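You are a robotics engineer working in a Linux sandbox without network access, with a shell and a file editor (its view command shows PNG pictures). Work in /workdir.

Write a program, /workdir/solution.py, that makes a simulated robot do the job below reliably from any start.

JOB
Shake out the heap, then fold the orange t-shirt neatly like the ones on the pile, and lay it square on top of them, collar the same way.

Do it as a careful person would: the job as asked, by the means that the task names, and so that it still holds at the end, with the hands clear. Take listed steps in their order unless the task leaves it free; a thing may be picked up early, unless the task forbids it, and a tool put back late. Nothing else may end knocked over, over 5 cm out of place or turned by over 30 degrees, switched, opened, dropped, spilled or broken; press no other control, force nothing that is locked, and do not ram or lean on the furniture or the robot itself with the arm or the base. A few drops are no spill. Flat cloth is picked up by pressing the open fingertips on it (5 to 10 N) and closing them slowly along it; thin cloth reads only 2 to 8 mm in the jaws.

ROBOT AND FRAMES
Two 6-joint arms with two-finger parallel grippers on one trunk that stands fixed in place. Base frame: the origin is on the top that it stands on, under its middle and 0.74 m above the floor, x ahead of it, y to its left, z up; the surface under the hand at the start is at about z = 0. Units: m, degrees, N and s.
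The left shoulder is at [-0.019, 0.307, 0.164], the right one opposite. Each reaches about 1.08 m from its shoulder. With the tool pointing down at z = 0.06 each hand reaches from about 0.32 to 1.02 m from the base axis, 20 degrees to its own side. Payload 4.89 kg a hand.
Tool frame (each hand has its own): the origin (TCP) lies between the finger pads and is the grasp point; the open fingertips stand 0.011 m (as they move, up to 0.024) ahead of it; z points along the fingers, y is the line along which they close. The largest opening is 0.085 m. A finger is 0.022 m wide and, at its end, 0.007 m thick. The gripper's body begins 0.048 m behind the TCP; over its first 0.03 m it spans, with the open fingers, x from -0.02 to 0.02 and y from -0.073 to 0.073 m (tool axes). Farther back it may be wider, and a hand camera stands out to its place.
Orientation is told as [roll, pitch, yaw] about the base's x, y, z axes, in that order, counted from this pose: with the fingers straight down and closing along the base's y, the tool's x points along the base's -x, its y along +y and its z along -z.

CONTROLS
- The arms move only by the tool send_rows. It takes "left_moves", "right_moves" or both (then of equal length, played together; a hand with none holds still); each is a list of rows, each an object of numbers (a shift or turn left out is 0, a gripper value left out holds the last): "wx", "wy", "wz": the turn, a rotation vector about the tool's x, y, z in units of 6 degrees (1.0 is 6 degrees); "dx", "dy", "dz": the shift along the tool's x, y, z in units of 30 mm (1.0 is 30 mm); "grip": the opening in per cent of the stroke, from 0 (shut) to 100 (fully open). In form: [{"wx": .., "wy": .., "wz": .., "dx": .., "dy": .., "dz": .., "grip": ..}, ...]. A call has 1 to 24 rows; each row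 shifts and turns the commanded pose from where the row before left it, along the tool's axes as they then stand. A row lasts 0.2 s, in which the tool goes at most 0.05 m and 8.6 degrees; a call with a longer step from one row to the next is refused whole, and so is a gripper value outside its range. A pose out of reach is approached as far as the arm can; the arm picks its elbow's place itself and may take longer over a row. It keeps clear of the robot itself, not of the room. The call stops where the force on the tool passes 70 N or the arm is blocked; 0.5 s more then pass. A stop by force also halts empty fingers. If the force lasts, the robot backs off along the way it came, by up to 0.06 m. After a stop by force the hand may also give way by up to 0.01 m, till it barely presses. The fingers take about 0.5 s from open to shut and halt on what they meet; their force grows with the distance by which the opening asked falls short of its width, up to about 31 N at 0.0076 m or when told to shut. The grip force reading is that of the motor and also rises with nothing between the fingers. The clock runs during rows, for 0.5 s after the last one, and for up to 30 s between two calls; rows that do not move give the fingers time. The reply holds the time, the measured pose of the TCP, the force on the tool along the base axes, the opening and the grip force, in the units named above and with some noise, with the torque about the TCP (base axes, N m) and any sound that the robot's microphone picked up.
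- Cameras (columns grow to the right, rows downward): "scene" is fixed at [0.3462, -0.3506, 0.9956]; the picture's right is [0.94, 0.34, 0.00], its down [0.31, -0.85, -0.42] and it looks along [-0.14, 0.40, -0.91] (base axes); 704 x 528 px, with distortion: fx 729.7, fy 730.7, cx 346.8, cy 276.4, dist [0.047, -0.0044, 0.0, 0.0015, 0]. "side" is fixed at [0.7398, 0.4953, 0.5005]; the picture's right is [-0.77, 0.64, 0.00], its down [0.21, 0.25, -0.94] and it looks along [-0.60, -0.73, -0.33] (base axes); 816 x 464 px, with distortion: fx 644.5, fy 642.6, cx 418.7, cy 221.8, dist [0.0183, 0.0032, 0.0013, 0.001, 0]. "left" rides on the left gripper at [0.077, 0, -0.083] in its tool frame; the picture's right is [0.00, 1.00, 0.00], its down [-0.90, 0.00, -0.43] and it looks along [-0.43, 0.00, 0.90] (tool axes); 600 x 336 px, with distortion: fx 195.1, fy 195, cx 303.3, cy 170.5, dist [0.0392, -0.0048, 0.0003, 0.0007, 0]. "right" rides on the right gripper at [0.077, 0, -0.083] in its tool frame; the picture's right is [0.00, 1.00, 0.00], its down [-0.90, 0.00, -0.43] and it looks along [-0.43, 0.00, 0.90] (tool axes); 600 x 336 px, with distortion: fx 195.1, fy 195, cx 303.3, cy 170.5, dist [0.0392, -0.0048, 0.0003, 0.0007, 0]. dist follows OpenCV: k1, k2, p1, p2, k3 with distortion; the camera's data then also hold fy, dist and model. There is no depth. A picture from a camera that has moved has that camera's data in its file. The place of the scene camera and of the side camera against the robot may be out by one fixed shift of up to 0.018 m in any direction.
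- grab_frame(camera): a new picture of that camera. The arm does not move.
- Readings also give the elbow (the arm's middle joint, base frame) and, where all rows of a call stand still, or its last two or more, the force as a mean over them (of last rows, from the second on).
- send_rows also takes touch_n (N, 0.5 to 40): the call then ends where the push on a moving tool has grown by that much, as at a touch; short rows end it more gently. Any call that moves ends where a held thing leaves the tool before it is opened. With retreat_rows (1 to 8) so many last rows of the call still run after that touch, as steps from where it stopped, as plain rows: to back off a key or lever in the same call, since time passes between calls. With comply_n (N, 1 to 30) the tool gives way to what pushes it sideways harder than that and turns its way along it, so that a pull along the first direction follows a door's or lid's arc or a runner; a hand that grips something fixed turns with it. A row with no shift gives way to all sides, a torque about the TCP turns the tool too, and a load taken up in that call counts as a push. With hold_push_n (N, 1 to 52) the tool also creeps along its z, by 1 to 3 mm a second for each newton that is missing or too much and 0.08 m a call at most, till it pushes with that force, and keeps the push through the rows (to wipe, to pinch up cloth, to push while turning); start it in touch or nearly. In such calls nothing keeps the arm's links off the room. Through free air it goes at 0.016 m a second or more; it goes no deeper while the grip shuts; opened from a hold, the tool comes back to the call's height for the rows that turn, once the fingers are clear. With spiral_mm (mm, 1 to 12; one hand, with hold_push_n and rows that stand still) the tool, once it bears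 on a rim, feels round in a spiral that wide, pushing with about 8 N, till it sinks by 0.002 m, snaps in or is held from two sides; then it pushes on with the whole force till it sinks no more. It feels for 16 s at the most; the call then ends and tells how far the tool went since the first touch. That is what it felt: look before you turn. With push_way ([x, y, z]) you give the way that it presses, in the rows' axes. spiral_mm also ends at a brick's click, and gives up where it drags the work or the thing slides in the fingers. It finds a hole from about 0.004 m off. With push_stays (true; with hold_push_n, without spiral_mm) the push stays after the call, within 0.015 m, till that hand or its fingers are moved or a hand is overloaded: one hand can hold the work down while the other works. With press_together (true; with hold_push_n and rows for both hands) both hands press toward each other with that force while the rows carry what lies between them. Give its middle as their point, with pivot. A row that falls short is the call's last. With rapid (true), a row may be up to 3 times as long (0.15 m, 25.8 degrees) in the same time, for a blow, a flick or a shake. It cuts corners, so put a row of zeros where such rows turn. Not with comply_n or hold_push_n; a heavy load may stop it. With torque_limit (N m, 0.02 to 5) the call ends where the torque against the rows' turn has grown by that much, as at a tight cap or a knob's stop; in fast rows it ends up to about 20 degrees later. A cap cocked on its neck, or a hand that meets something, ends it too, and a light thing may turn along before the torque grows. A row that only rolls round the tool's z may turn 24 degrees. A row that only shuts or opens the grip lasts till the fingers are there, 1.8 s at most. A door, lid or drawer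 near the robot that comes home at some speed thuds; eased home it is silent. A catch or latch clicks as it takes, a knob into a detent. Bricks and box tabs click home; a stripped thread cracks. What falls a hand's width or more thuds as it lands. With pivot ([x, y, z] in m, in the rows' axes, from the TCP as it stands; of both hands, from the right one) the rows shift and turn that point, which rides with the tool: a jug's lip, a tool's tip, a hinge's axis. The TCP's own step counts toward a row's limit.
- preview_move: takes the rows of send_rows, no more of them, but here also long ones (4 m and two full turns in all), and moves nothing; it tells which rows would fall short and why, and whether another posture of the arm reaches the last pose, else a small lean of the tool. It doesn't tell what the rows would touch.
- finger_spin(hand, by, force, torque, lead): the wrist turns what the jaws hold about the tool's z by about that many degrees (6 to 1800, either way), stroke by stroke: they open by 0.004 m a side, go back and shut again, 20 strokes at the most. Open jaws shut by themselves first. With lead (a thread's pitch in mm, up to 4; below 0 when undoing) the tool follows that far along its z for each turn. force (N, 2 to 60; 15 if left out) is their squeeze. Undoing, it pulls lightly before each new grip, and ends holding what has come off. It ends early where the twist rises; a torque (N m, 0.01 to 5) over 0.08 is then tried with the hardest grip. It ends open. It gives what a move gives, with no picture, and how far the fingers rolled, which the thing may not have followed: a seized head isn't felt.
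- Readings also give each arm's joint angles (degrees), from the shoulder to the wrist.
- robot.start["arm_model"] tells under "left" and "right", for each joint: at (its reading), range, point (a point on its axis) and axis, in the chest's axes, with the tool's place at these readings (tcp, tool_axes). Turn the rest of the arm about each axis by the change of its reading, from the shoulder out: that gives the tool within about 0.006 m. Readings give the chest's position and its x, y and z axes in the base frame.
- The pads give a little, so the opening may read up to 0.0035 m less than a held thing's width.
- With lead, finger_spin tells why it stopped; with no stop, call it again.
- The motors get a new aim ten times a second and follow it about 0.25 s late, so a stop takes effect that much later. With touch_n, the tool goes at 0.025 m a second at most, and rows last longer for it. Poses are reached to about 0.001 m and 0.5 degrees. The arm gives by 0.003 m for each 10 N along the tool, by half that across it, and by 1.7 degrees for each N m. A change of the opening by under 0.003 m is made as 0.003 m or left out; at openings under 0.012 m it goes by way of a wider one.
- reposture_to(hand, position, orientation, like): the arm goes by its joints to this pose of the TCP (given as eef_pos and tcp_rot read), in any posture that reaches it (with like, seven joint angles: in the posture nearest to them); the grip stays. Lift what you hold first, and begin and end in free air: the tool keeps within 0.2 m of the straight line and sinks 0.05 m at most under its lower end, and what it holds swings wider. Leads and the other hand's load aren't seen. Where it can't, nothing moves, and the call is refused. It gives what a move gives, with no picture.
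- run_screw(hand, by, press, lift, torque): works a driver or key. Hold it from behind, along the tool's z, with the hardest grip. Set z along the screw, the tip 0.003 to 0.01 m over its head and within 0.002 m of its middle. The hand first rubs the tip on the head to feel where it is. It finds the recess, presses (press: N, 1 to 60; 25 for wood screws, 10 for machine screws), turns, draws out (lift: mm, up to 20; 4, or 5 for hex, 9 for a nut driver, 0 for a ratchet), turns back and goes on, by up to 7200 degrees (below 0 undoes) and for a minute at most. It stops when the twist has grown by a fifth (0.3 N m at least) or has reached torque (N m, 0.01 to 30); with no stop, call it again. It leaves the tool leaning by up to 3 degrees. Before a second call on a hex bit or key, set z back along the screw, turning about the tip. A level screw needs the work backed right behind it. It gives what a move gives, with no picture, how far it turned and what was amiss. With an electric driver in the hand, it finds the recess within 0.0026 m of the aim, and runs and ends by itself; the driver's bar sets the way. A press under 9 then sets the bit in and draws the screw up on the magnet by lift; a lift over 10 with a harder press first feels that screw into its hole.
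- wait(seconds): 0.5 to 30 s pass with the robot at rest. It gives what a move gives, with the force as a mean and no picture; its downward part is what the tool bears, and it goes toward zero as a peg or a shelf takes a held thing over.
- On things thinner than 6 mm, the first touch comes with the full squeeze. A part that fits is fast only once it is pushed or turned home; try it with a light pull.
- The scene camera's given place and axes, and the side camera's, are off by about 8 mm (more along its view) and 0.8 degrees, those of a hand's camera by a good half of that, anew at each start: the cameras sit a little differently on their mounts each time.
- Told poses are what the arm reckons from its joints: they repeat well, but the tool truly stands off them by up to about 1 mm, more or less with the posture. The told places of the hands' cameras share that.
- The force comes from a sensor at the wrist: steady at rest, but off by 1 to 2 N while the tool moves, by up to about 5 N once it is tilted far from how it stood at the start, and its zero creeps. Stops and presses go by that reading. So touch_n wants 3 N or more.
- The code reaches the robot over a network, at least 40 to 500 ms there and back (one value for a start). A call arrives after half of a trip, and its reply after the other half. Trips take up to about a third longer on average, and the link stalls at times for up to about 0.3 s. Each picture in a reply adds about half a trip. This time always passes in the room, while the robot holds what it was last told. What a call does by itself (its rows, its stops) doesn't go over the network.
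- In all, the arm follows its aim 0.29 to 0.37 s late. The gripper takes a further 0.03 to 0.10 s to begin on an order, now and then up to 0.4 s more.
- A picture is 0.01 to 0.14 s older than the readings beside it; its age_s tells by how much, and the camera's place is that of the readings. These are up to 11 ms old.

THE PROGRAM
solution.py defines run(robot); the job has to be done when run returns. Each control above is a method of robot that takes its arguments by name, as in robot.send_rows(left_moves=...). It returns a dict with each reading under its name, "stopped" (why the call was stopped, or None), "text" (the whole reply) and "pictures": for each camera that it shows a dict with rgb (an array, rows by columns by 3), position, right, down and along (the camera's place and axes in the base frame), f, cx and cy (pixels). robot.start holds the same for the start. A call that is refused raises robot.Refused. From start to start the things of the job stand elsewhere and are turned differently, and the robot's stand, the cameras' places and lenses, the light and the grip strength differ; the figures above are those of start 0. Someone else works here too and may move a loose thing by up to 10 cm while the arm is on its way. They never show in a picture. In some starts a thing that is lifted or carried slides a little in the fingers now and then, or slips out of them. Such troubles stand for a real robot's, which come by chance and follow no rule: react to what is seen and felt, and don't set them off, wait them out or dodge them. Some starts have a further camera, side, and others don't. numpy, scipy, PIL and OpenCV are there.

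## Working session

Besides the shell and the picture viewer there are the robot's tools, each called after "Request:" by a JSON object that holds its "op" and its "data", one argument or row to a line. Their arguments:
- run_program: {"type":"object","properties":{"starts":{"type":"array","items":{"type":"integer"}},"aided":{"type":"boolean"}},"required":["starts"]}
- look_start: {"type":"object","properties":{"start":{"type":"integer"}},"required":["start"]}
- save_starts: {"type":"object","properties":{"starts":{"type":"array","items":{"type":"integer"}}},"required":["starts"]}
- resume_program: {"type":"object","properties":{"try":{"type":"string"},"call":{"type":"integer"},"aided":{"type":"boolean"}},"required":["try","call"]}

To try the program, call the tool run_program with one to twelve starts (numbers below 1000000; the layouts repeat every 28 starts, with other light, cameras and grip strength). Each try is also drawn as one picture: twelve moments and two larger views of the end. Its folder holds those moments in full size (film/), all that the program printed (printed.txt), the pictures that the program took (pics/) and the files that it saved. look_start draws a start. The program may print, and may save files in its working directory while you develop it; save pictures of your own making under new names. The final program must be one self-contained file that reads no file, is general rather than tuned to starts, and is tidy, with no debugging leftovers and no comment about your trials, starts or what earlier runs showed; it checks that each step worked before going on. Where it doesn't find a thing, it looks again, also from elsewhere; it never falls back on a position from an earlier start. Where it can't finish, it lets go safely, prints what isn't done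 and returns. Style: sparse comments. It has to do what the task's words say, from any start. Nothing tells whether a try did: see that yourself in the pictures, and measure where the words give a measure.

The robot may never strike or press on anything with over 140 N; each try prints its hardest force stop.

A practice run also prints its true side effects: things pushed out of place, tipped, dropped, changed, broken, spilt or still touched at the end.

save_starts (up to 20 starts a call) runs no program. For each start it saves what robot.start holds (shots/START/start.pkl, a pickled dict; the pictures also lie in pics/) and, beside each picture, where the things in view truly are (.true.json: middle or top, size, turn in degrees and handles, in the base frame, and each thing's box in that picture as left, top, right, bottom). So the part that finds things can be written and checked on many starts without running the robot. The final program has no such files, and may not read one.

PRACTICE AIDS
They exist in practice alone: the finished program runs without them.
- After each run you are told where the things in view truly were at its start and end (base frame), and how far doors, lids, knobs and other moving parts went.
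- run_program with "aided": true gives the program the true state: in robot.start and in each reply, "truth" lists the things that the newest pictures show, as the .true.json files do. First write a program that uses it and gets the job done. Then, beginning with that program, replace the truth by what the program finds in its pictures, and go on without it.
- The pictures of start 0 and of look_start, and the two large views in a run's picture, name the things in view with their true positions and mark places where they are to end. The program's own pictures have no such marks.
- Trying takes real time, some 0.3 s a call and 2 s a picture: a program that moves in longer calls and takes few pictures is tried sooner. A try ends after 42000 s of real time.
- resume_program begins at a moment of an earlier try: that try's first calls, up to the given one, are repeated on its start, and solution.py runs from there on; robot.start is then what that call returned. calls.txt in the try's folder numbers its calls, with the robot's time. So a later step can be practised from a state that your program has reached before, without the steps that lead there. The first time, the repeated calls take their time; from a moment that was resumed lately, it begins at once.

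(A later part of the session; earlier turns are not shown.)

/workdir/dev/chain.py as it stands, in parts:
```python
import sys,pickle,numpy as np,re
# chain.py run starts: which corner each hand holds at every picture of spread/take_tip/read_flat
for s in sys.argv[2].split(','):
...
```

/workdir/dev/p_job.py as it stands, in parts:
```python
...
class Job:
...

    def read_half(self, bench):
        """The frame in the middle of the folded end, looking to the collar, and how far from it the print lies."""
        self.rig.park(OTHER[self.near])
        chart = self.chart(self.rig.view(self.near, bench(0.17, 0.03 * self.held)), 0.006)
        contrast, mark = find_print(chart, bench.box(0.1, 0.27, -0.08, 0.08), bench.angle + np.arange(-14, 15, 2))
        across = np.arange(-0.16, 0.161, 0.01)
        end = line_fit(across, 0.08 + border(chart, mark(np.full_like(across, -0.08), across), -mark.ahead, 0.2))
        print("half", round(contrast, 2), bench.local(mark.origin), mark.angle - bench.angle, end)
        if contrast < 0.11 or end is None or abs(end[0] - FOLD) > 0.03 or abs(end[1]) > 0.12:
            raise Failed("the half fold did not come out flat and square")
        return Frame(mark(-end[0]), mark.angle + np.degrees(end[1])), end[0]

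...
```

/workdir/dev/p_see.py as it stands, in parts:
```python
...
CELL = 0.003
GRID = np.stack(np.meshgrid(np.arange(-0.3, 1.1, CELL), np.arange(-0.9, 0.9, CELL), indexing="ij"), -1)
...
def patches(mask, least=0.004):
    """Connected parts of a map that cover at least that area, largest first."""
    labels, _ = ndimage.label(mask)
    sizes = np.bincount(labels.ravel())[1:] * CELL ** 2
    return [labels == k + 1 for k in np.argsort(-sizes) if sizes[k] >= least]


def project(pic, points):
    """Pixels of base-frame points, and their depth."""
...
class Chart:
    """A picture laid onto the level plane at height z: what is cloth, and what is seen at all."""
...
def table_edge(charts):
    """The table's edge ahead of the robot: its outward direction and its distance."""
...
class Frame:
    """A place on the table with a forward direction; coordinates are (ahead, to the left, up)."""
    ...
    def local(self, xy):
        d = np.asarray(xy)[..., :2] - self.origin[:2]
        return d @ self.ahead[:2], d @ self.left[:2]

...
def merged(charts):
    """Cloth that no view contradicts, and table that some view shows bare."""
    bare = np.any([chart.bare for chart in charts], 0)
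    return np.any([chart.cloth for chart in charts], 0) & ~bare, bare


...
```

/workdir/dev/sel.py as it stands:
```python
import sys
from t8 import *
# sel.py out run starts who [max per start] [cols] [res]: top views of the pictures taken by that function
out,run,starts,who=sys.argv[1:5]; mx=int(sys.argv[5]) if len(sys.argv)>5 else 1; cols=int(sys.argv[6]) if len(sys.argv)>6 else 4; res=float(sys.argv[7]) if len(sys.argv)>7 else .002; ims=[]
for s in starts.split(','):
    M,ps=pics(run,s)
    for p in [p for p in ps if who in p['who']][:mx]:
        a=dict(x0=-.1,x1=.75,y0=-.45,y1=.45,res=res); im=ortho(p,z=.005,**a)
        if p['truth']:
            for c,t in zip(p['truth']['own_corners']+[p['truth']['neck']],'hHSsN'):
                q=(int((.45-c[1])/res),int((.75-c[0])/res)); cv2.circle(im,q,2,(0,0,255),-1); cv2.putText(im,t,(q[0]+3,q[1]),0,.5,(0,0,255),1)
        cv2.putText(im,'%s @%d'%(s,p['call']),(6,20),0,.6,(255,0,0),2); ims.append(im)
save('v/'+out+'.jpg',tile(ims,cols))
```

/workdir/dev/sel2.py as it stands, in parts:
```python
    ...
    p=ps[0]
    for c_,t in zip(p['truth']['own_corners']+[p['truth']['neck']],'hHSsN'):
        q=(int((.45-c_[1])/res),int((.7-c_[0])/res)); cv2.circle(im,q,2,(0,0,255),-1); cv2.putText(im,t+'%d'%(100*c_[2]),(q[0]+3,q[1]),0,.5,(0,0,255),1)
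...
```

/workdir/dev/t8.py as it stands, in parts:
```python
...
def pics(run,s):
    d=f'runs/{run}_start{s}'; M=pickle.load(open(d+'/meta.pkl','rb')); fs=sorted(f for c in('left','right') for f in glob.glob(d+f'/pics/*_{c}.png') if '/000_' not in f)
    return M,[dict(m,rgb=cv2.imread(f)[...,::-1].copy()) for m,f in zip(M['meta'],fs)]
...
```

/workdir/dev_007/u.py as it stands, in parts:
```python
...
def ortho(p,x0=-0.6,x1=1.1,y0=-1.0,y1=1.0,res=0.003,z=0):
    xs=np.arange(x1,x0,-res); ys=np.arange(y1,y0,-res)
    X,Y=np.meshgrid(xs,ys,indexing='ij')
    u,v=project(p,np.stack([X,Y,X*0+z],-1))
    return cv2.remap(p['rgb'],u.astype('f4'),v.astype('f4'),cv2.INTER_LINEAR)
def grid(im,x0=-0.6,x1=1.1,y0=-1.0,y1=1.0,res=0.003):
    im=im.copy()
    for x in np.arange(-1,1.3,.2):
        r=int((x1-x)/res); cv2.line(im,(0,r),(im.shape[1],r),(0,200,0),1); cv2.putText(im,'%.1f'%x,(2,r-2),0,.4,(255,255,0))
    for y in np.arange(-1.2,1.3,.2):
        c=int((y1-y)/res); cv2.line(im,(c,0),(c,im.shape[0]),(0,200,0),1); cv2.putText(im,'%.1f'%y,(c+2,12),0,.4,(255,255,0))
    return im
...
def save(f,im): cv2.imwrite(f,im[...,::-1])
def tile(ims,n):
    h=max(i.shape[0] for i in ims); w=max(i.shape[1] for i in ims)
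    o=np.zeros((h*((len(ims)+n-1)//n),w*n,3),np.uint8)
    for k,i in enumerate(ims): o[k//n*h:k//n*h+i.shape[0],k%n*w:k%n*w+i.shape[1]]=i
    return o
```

View /workdir/v/a.jpg

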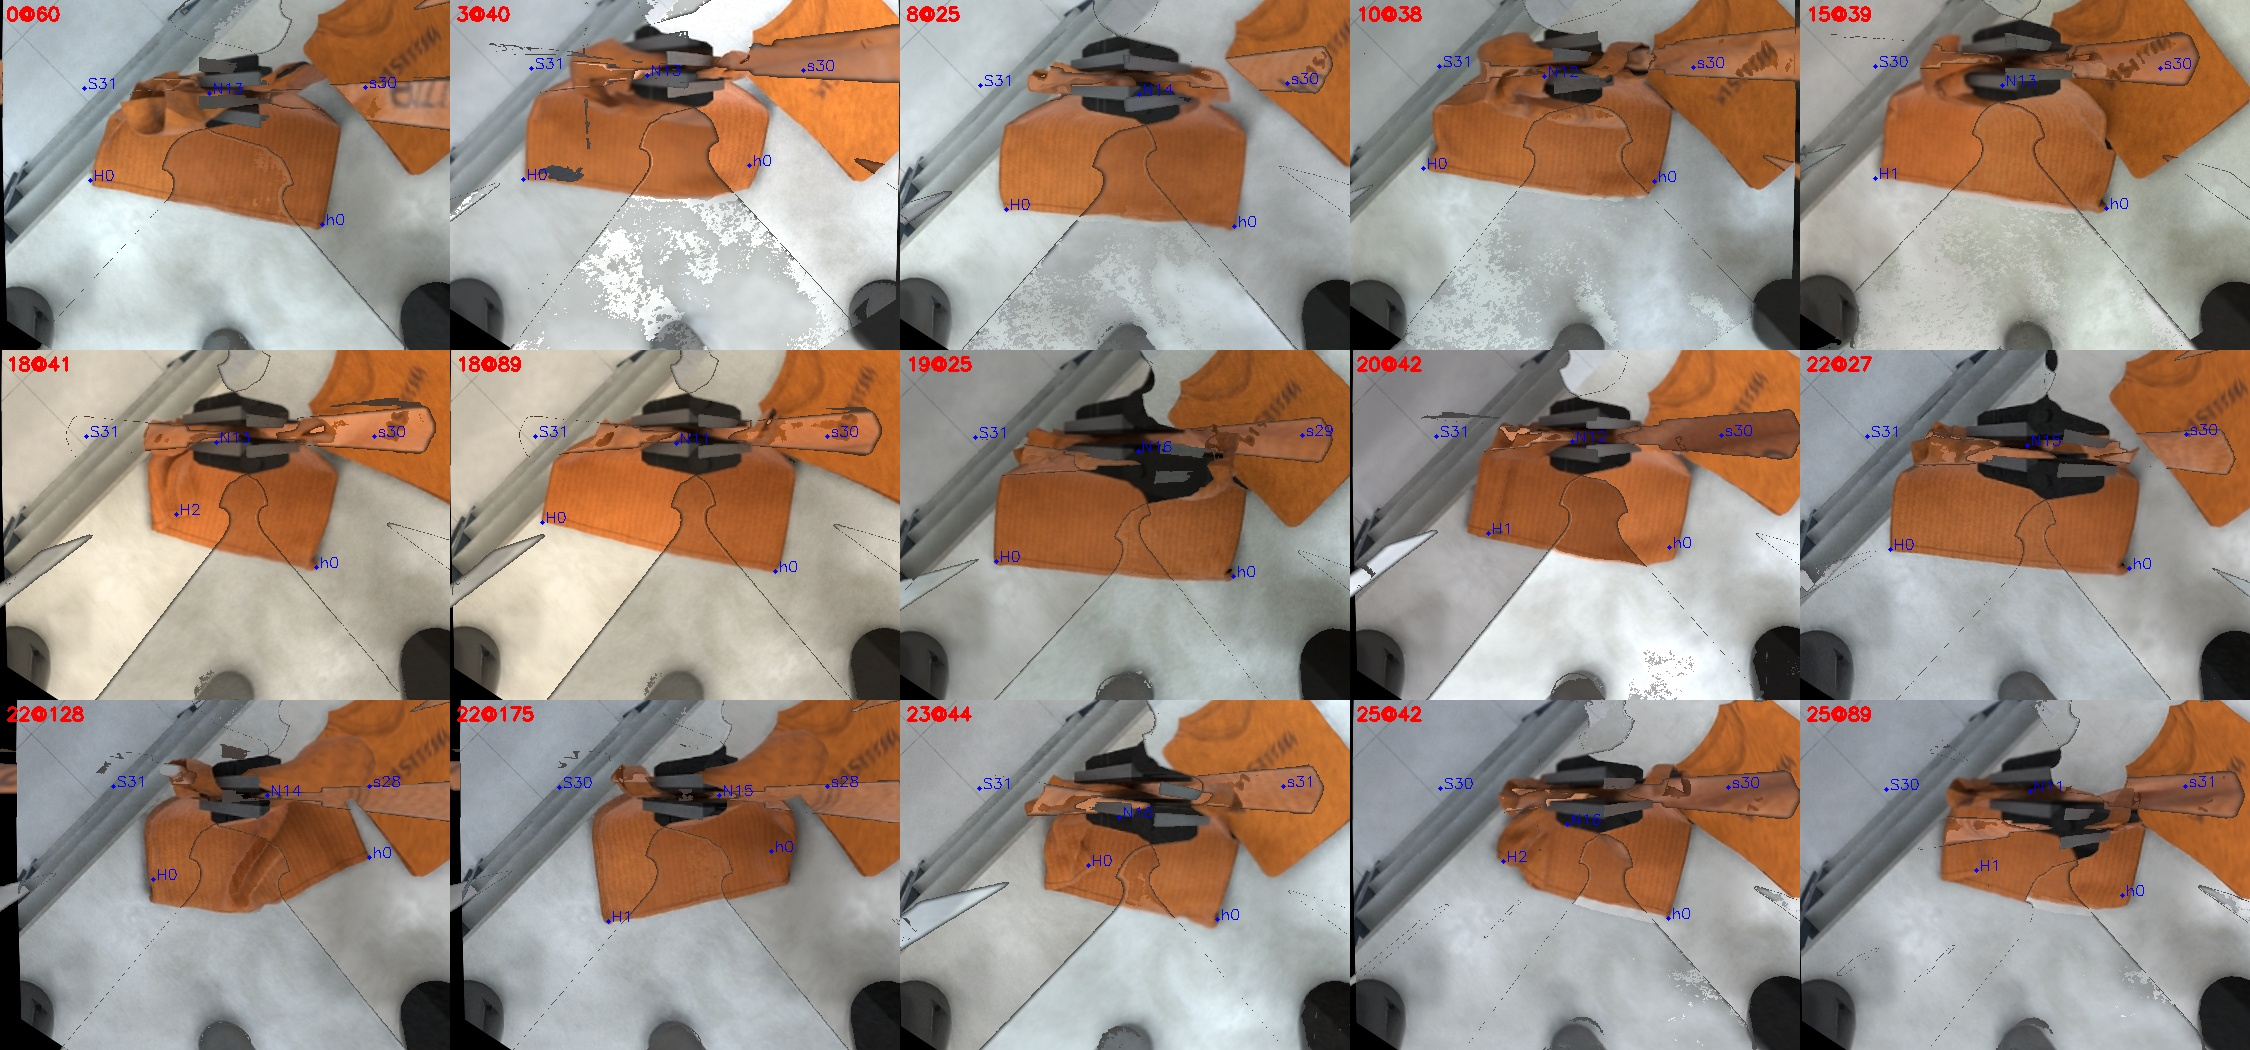

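```bash
cd /workdir && cat > /tmp/fl.py <<'E'
import sys; sys.path.insert(0,'dev')
from t8 import *
run=sys.argv[1]; ims=[[],[]]
for s in sys.argv[2].split(','):
    M,ps=pics(run,s)
    for k,who in enumerate(('read_flat','read_half')):
        q=[p for p in ps if who in p['who']]
        if not q: ims[k].append(np.zeros((500,500,3),np.uint8)); continue
        p=q[-1]; sd=-1 if int(s)%28==4 else 1
        f=Frame((0,0),45*sd) if k==0 else Frame((0.33,0.0),110*sd)
        r=.0015; a,b=np.meshgrid(np.arange(250,-250,-1)*r,np.arange(250,-250,-1)*r,indexing='ij')
        c=(.25,-.2*sd) if k==0 else (0.05,0)
        u,v=project(p,f(a+c[0],b+c[1],.005)); im=cv2.remap(p['rgb'],u.astype('f4'),v.astype('f4'),cv2.INTER_CUBIC)
        g=im.astype(float); im=np.clip((g-g.mean())*1.6+140,0,255).astype(np.uint8)
        for c_,t in zip(p['truth']['own_corners']+[p['truth']['neck']],'hHSsN'):
            x,y=f.local(np.array(c_)); q_=(int(250-(y-c[1])/r),int(250-(x-c[0])/r)); cv2.circle(im,q_,3,(0,0,255),-1); cv2.putText(im,t+'%d'%(100*c_[2]),(q_[0]+3,q_[1]),0,.5,(0,0,255),1)
        cv2.putText(im,'%s@%d'%(s,p['call']),(6,20),0,.6,(255,0,0),2); ims[k].append(im)
save('v/a.jpg',tile(ims[0]+ims[1],len(ims[0])))
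E
cp /tmp/fl.py dev/fl.py; python3 dev/fl.py 008 3,10,15,8; grep -c 'open True' runs/008_start*/log.txt; grep -A1 'grab_frame scene' runs/008_start{3,10,15,19}/log.txt | grep ' T ' | cut -c1-250
```

```text
runs/008_start0/log.txt:0
runs/008_start10/log.txt:0
runs/008_start15/log.txt:0
runs/008_start18/log.txt:0
runs/008_start19/log.txt:0
runs/008_start20/log.txt:0
runs/008_start22/log.txt:0
runs/008_start23/log.txt:0
runs/008_start25/log.txt:0
runs/008_start3/log.txt:0
runs/008_start4/log.txt:0
runs/008_start8/log.txt:0
runs/008_start3/log.txt-      T [[0.877, 0.262, 0.057], [0.551, 0.562, 0.058], [0.673, 0.712, -0.425], [0.996, 0.42, -0.383]] [0.879, 0.509, -0.515] open 0.29 top 0.082
runs/008_start3/log.txt-      T [[0.089, 0.082, 0.002], [0.486, 0.19, 0.002], [0.574, 0.141, -0.057], [0.086, -0.032, 0.002]] [0.279, 0.184, 0.004] open 0.5 top 0.025
runs/008_start3/log.txt-      T [[0.66, 0.562, -0.347], [0.629, 0.534, -0.074], [0.583, 0.493, 0.005], [0.73, 0.5, -0.404]] [0.57, 0.376, -0.178] open 0.08 top 0.221
runs/008_start3/log.txt-      T [[0.666, 0.563, -0.345], [0.625, 0.533, -0.075], [0.56, 0.449, -0.001], [0.735, 0.498, -0.405]] [0.562, 0.379, -0.175] open 0.07 top 0.222
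runs/008_start3/log.txt-      T [[0.577, 0.459, -0.357], [0.575, 0.45, -0.089], [0.557, 0.386, 0.0], [0.668, 0.42, -0.417]] [0.618, 0.293, -0.157] open 0.07 top 0.222
runs/008_start3/log.txt-      T [[0.618, 0.509, -0.355], [0.586, 0.492, -0.085], [0.552, 0.41, -0.001], [0.7, 0.482, -0.412]] [0.577, 0.328, -0.166] open 0.07 top 0.222
runs/008_start10/log.txt-      T [[0.871, 0.256, 0.057], [0.545, 0.561, 0.062], [0.283, 0.375, 0.01], [0.724, 0.01, -0.139]] [0.487, 0.079, 0.002] open 0.57 top 0.081
runs/008_start10/log.txt-      T [[0.619, -0.225, 0.041], [0.657, -0.31, 0.041], [0.536, -0.323, 0.04], [0.602, -0.355, 0.052]] [0.65, -0.232, 0.041] open 0.29 top 0.087
runs/008_start15/log.txt-      T [[0.846, 0.275, 0.053], [0.512, 0.595, 0.069], [0.266, 0.341, 0.001], [0.592, 0.044, 0.001]] [0.34, 0.083, 0.002] open 0.69 top 0.086
runs/008_start15/log.txt-      T [[0.662, -0.131, 0.041], [0.704, -0.199, 0.041], [0.563, -0.204, 0.04], [0.618, -0.255, 0.052]] [0.686, -0.131, 0.044] open 0.29 top 0.082
runs/008_start19/log.txt-      T [[0.868, 0.245, 0.049], [0.542, 0.567, 0.067], [0.635, 0.606, -0.471], [0.822, 0.199, -0.458]] [0.78, 0.449, -0.528] open 0.17 top 0.08
runs/008_start19/log.txt-      T [[0.65, 0.026, -0.158], [0.325, 0.348, -0.153], [0.057, 0.148, 0.001], [0.372, -0.255, 0.007]] [0.332, 0.025, 0.002] open 0.5 top 0.048
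runs/008_start19/log.txt-      T [[0.65, 0.026, -0.158], [0.325, 0.348, -0.153], [0.057, 0.148, 0.001], [0.372, -0.255, 0.007]] [0.332, 0.025, 0.002] open 0.5 top 0.048
runs/008_start19/log.txt-      T [[0.65, 0.026, -0.158], [0.325, 0.348, -0.153], [0.057, 0.148, 0.001], [0.372, -0.255, 0.007]] [0.332, 0.025, 0.002] open 0.5 top 0.048
runs/008_start19/log.txt-      T [[0.65, 0.026, -0.158], [0.325, 0.348, -0.153], [0.057, 0.148, 0.001], [0.372, -0.255, 0.007]] [0.332, 0.025, 0.002] open 0.5 top 0.048
runs/008_start19/log.txt-      T [[0.65, 0.026, -0.158], [0.325, 0.348, -0.153], [0.057, 0.148, 0.001], [0.372, -0.255, 0.007]] [0.332, 0.025, 0.002] open 0.5 top 0.048
```

View /workdir/v/a.jpg

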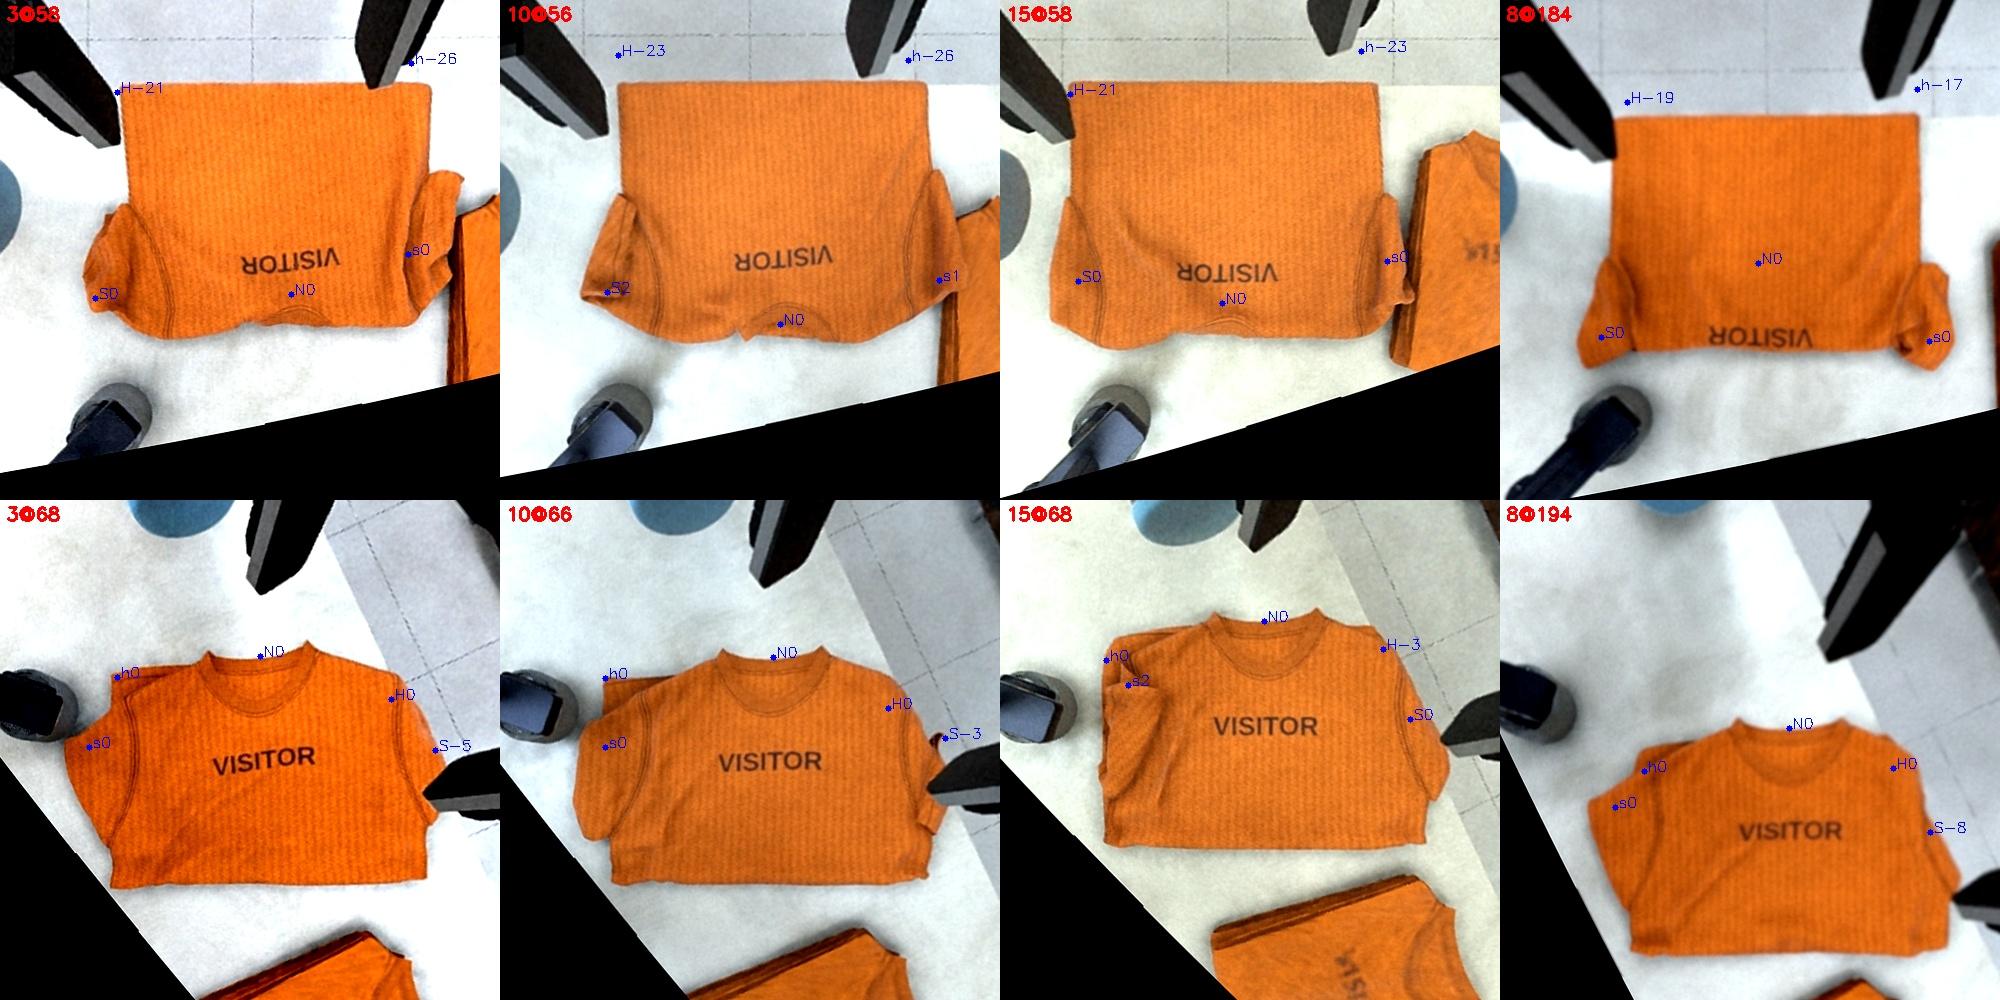

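```bash
cd /workdir && python3 dev/sel.py a 008 0,3,10,15,18,20,23,25,22 pinch_corner 2 6 .0025; cat > /tmp/l4.py <<'E'
import sys; sys.path.insert(0,'dev')
from t8 import *
M,ps=pics('008',4)
ims=[]
for p in ps:
    ch=Chart(p,0.03); ims.append(grid(ortho(p,z=.03)))
found=patches(merged([Chart(p,0.03) for p in ps[:2]])[0],.015)
print([(GRID[f].mean(0),f.sum()*CELL**2) for f in found],table_edge([Chart(p,0.) for p in ps[:2]]))
save('v/b.jpg',tile(ims,3))
E
python3 /tmp/l4.py; cut -c1-200 runs/008_start4/log.txt | head -40
```

```text
[(array([0.44809949, 0.47338309]), np.float64(0.093267)), (array([0.19021236, 0.13313453]), np.float64(0.033651))] (np.float64(0.005517838402704457), array([0.44619781, 0.89493436, 0.        ]), np.float64(0.47100000000000003))
layout 4 None
== survey
  1 send5 rapid t=1.8 r=2  |l 0.360 0.200 0.450 F1.0,-0.2,0.5 o85.2 |r 0.360 -0.200 0.451 F0.1,0.0,-0.3 o85.2
  2 grab_frame left
      T [[0.122, 0.21, 0.004], [0.215, 0.155, 0.002], [0.048, 0.117, 0.012], [0.187, 0.24, 0.001]] [0.249, 0.049, 0.005] open 0.12 top 0.144
  3 grab_frame right
      T [[0.122, 0.21, 0.004], [0.215, 0.155, 0.002], [0.048, 0.117, 0.012], [0.187, 0.24, 0.001]] [0.249, 0.049, 0.005] open 0.12 top 0.144
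  4 send2 rapid t=4.7 r=7  |l 0.461 0.250 0.549 F-0.1,-0.7,0.1 o85.2 |r 0.461 -0.250 0.549 F0.1,-0.2,0.3 o85.2
  5 grab_frame left
      T [[0.122, 0.21, 0.004], [0.215, 0.155, 0.002], [0.048, 0.117, 0.012], [0.187, 0.24, 0.001]] [0.249, 0.049, 0.005] open 0.12 top 0.144
  6 grab_frame right
      T [[0.122, 0.21, 0.004], [0.215, 0.155, 0.002], [0.048, 0.117, 0.012], [0.187, 0.24, 0.001]] [0.249, 0.049, 0.005] open 0.12 top 0.144
!! survey@6: pose out of reach ['survey:882', 'gauge:898', 'view:677']
  7 grab_frame scene
      T [[0.122, 0.21, 0.004], [0.215, 0.155, 0.002], [0.048, 0.117, 0.012], [0.187, 0.24, 0.001]] [0.249, 0.049, 0.005] open 0.12 top 0.144
Traceback (most recent call last):
  File "solution.py", line 1341, in run
    try: job.run(); notes.append('ok')
         ~~~~~~~^^
  File "solution.py", line 1230, in run
    self.survey()
    ~~~~~~~~~~~^^
  File "solution.py", line 1330, in g
    try: r=f(*a,**k)
           ~^^^^^^^^
  File "solution.py", line 882, in survey
    self.gauge(pile)
    ~~~~~~~~~~^^^^^^
  File "solution.py", line 898, in gauge
    first = rig.view(hand, place, out + self.side * np.array([90, 75, 60]))
  File "solution.py", line 677, in view
    self.travel({hand: min(options, key=lambda o: o[0])[1]}, avoid)
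    ~~~~~~~~~~~^^^^^^^^^^^^^^^^^^^^^^^^^^^^^^^^^^^^^^^^^^^^^^^^^^^^
  File "solution.py", line 331, in travel
    raise Failed("pose out of reach")
<run_path>.Failed: pose out of reach
  8 grab_frame side
  9 grab_frame scene
      T [[0.122, 0.21, 0.004], [0.215, 0.155, 0.002], [0.048, 0.117, 0.012], [0.187, 0.24, 0.001]] [0.249, 0.049, 0.005] open 0.12 top 0.144
END [{'name': 'orange t-shirt', 'centre': [0.194, 0.149, 0.044], 'corners': [[0.22, 0.022, 0.01], [0.292, 0.158, 0.062], [0.18, 0.263, 0.003], [0.045, 0.093, 0.007]], 'top_z': 0.144, 'own_corners': [[
```

View /workdir/v/a.jpg

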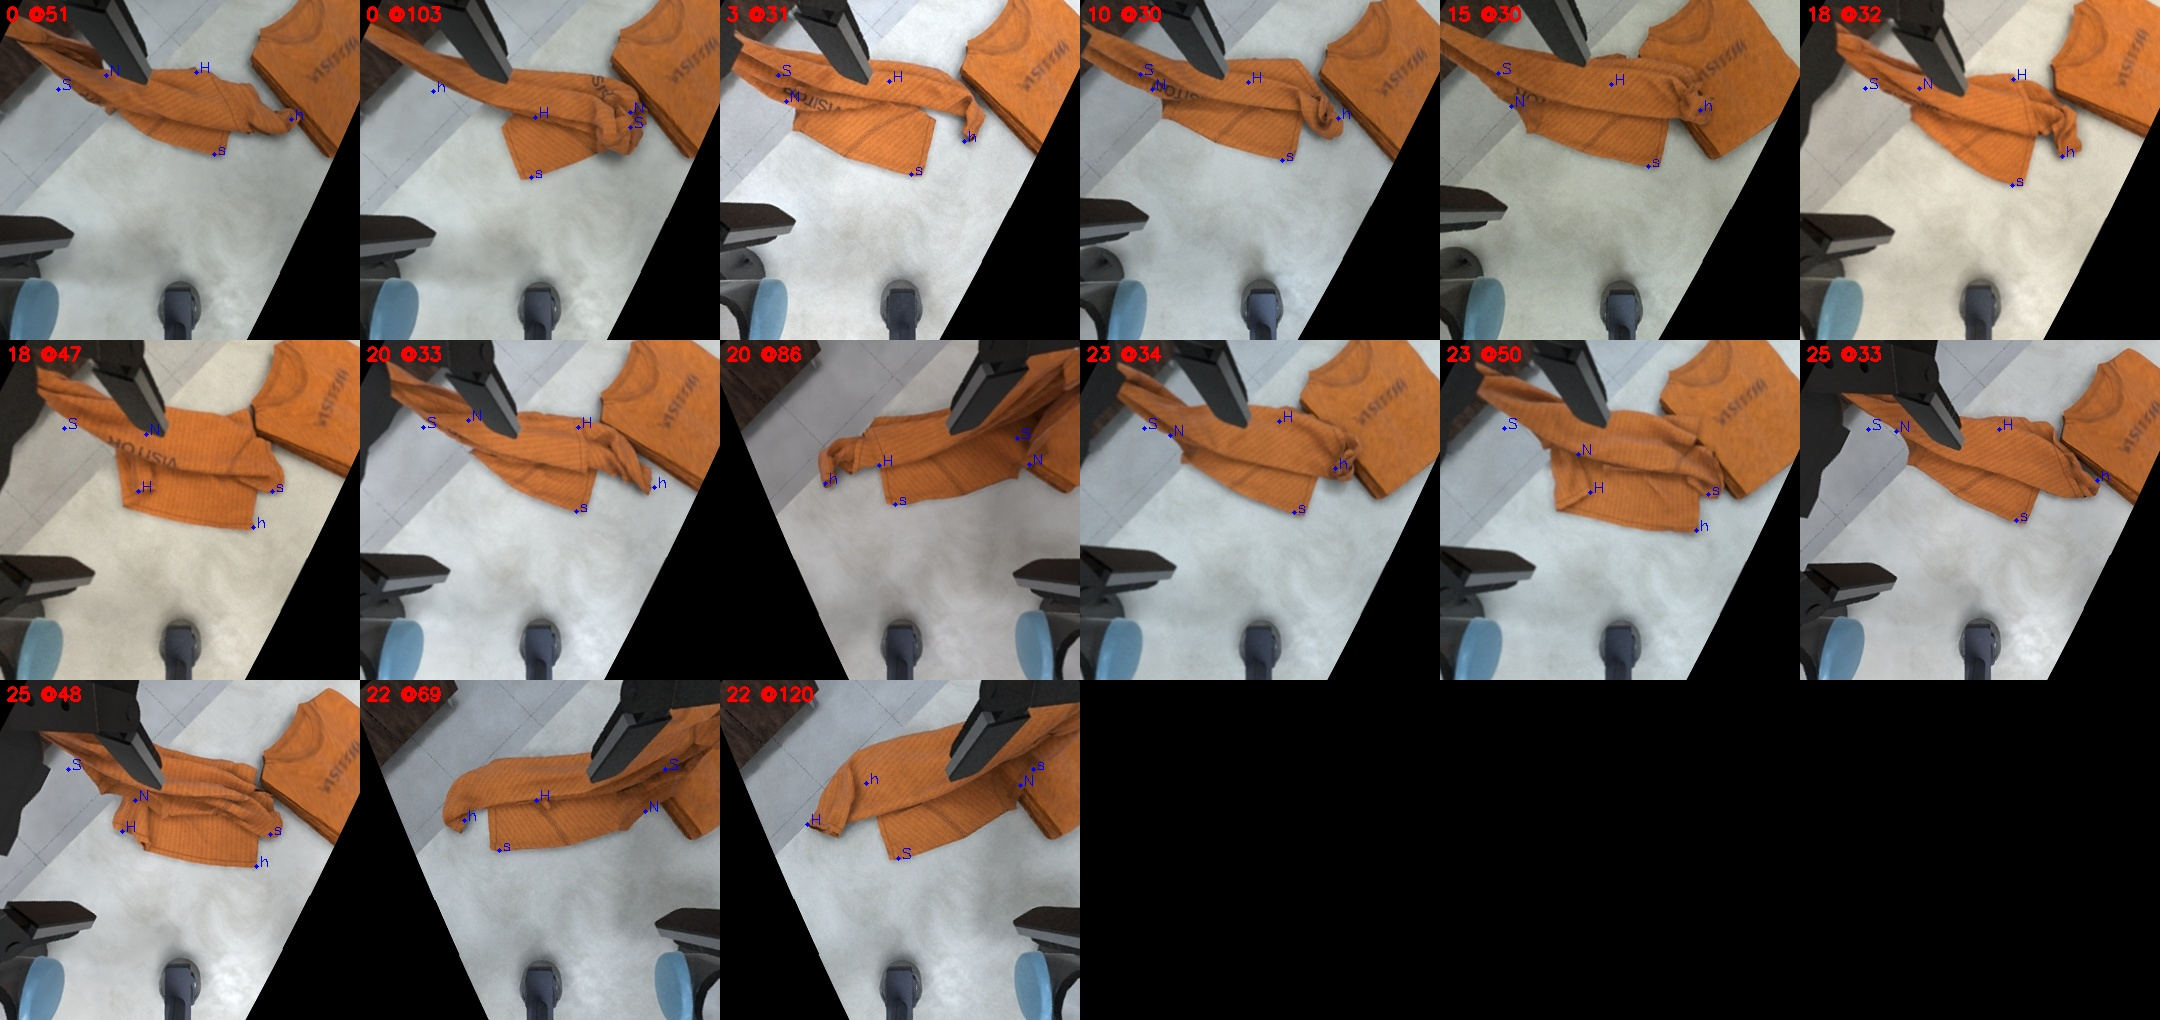

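View /workdir/v/b.jpg

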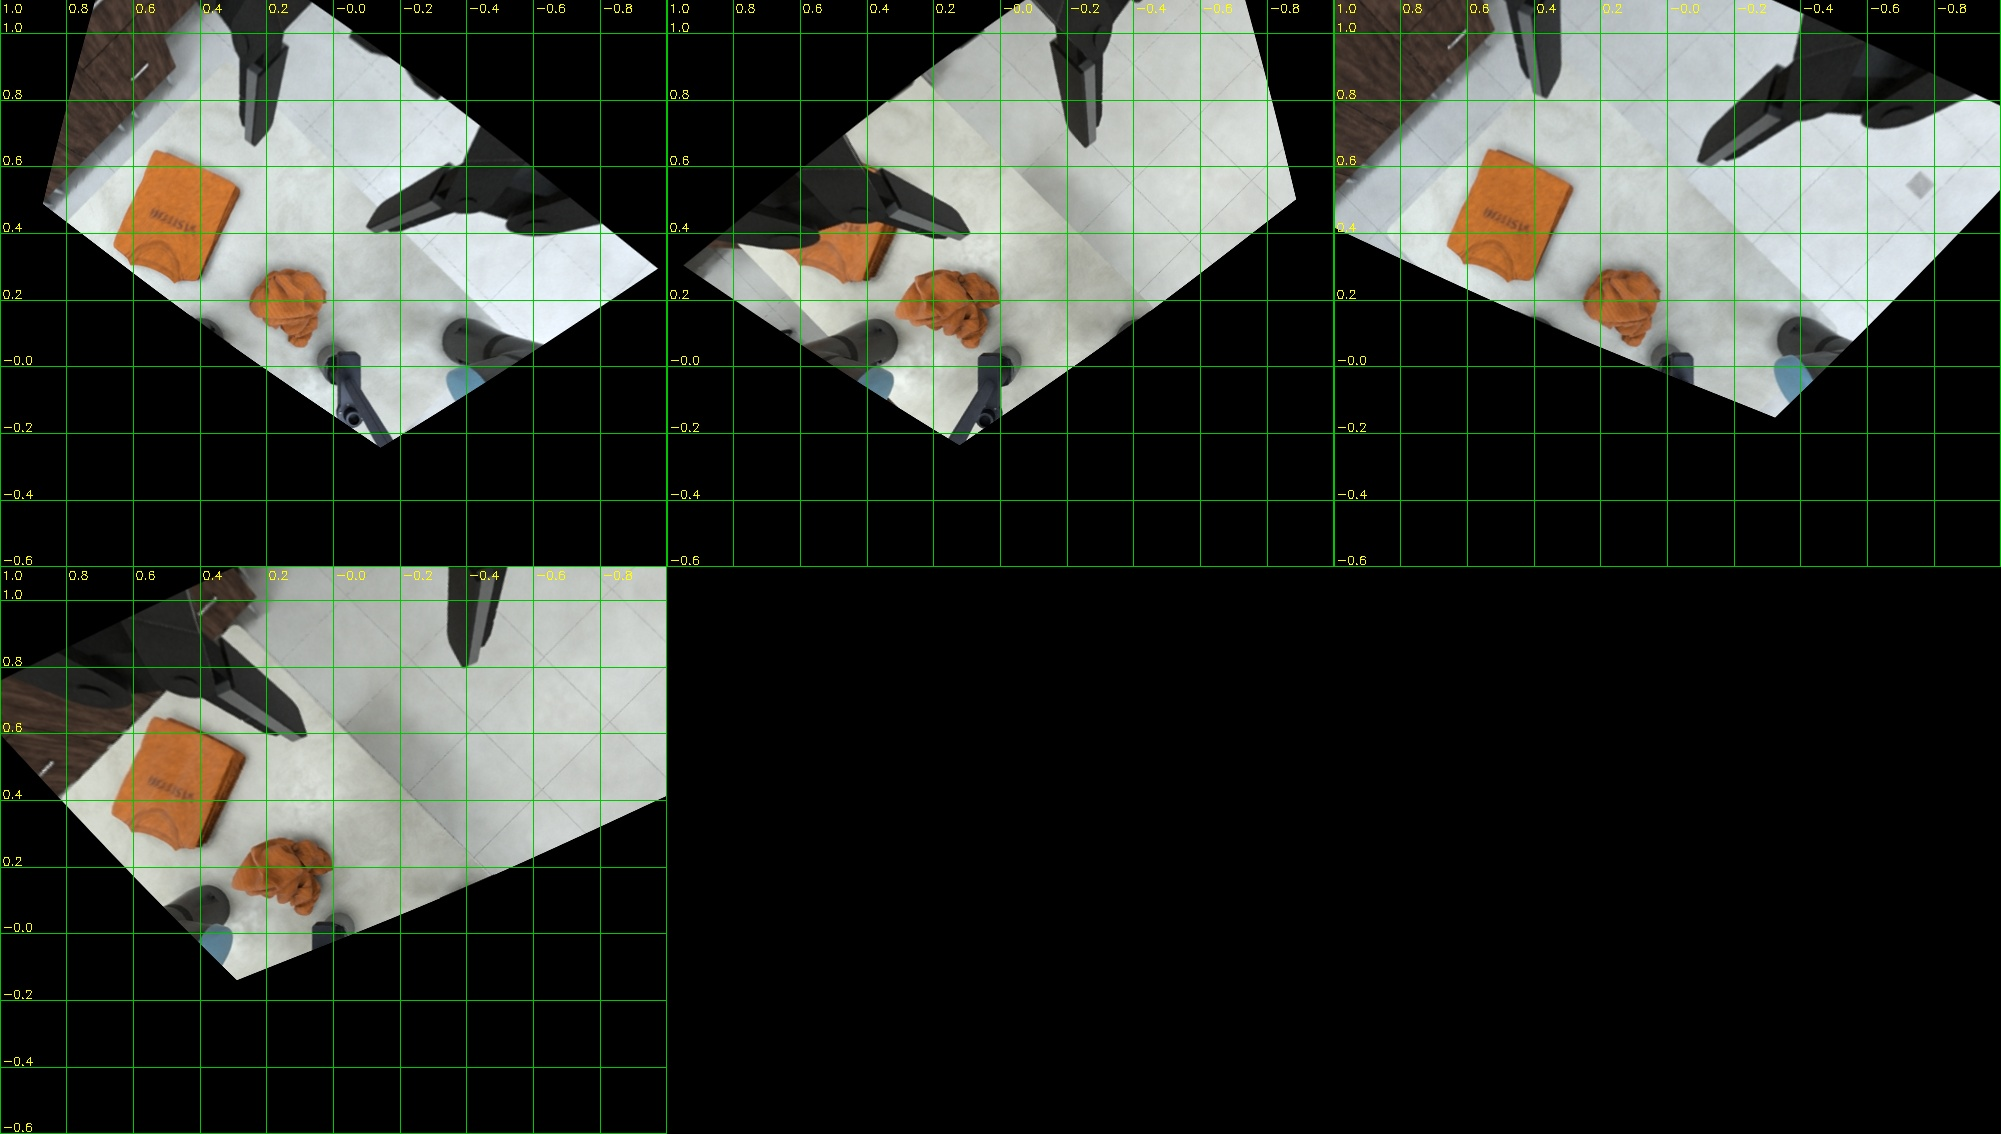

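```bash
cd /workdir
python3 dev/fin.py 008 8,10,15; python3 dev/fin.py 007 1,2,5; python3 - <<'E'
import json,glob
for L in (0,10):
    for f in sorted(glob.glob(f'/workdir/shots/{L}/pics/*scene.true.json')):
        for t in json.load(open(f))['things']: print(L,t)
E
```

```text
8 corners [[-0.185, 0.139], [-0.16, -0.142], [0.126, -0.143], [0.135, 0.156]] neck [0.147 0.013] top 0.098 open 0.28 own [[0.137, 0.053], [0.097, -0.036], [-0.007, 0.029], [0.033, -0.041]] pile est [-0.002 -0.   ] 0.9 [0.35  0.273] 0.032
10 corners [[-0.178, 0.144], [-0.188, -0.131], [0.128, -0.144], [0.127, 0.155]] neck [0.147 0.011] top 0.087 open 0.29 own [[0.129, 0.037], [0.099, -0.051], [0.001, 0.022], [0.028, -0.046]] pile est [-0.004 -0.001] 0.5 [0.348 0.272] 0.034
15 corners [[-0.173, -0.142], [0.149, -0.129], [0.145, 0.147], [-0.18, 0.138]] neck [0.154 0.013] top 0.082 open 0.29 own [[0.135, 0.028], [0.126, -0.051], [0.012, 0.031], [0.024, -0.043]] pile est [-0.003 -0.001] -0.8 [0.35  0.273] 0.036
1 corners [[-0.166, 0.135], [-0.174, -0.098], [0.159, -0.129], [0.156, 0.128]] neck [0.163 0.011] top 0.075 open 0.27 own [[0.133, 0.03], [0.127, -0.02], [0.064, 0.064], [0.018, -0.058]] pile est [-0.002 -0.002] -0.3 [0.352 0.274] 0.03
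2 corners [[-0.184, 0.122], [-0.158, -0.117], [0.158, -0.121], [0.142, 0.138]] neck [0.161 0.015] top 0.085 open 0.27 own [[0.132, 0.033], [0.126, -0.01], [0.035, 0.087], [0.034, -0.028]] pile est [-0.003 -0.   ] 0.2 [0.344 0.268] 0.038
5 corners [[-0.181, 0.122], [-0.17, -0.105], [0.156, -0.134], [0.142, 0.143]] neck [ 0.163 -0.003] top 0.082 open 0.27 own [[0.121, 0.024], [0.119, -0.038], [0.037, 0.059], [0.05, -0.062]] pile est [-0.003 -0.001] 0.3 [0.349 0.272] 0.03
0 {'name': 'orange t-shirt', 'centre': [0.22, -0.123, 0.044], 'corners': [[0.092, -0.15, 0.01], [0.228, -0.221, 0.062], [0.334, -0.109, 0.003], [0.164, 0.026, 0.007]], 'top_z': 0.144, 'own_corners': [[0.28, -0.051, 0.004], [0.225, -0.144, 0.002], [0.188, 0.022, 0.012], [0.311, -0.116, 0.001]], 'lies_open': 0.12, 'neck': [0.12, -0.178, 0.005], 'box': [217, 301, 393, 481]}
0 {'name': 'folded orange t-shirt', 'centre': [0.578, -0.368, 0.029], 'size': [0.286, 0.372, 0.02], 'yaw': -49.0, 'tilt': 0, 'foot_top_z': [0.02, 0.039], 'box': [534, 539, 593, 556]}
0 {'name': 'folded orange t-shirt', 'centre': [0.583, -0.366, 0.009], 'size': [0.286, 0.372, 0.02], 'yaw': -52.0, 'tilt': 0, 'foot_top_z': [-0.004, 0.022], 'box': [530, 544, 558, 556]}
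10 {'name': 'orange t-shirt', 'centre': [0.22, -0.052, 0.044], 'corners': [[0.092, -0.079, 0.01], [0.228, -0.151, 0.062], [0.334, -0.039, 0.003], [0.164, 0.097, 0.007]], 'top_z': 0.144, 'own_corners': [[0.28, 0.02, 0.004], [0.225, -0.073, 0.002], [0.188, 0.093, 0.012], [0.311, -0.046, 0.001]], 'lies_open': 0.12, 'neck': [0.12, -0.108, 0.005], 'box': [318, 307, 458, 456]}
10 {'name': 'folded orange t-shirt', 'centre': [0.55, -0.34, 0.029], 'size': [0.286, 0.372, 0.02], 'yaw': -47.0, 'tilt': 0, 'foot_top_z': [0.02, 0.039], 'box': [38, 143, 272, 376]}
10 {'name': 'folded orange t-shirt', 'centre': [0.552, -0.336, 0.009], 'size': [0.286, 0.372, 0.02], 'yaw': -49.0, 'tilt': 0, 'foot_top_z': [-0.004, 0.022], 'box': [158, 146, 279, 375]}
```

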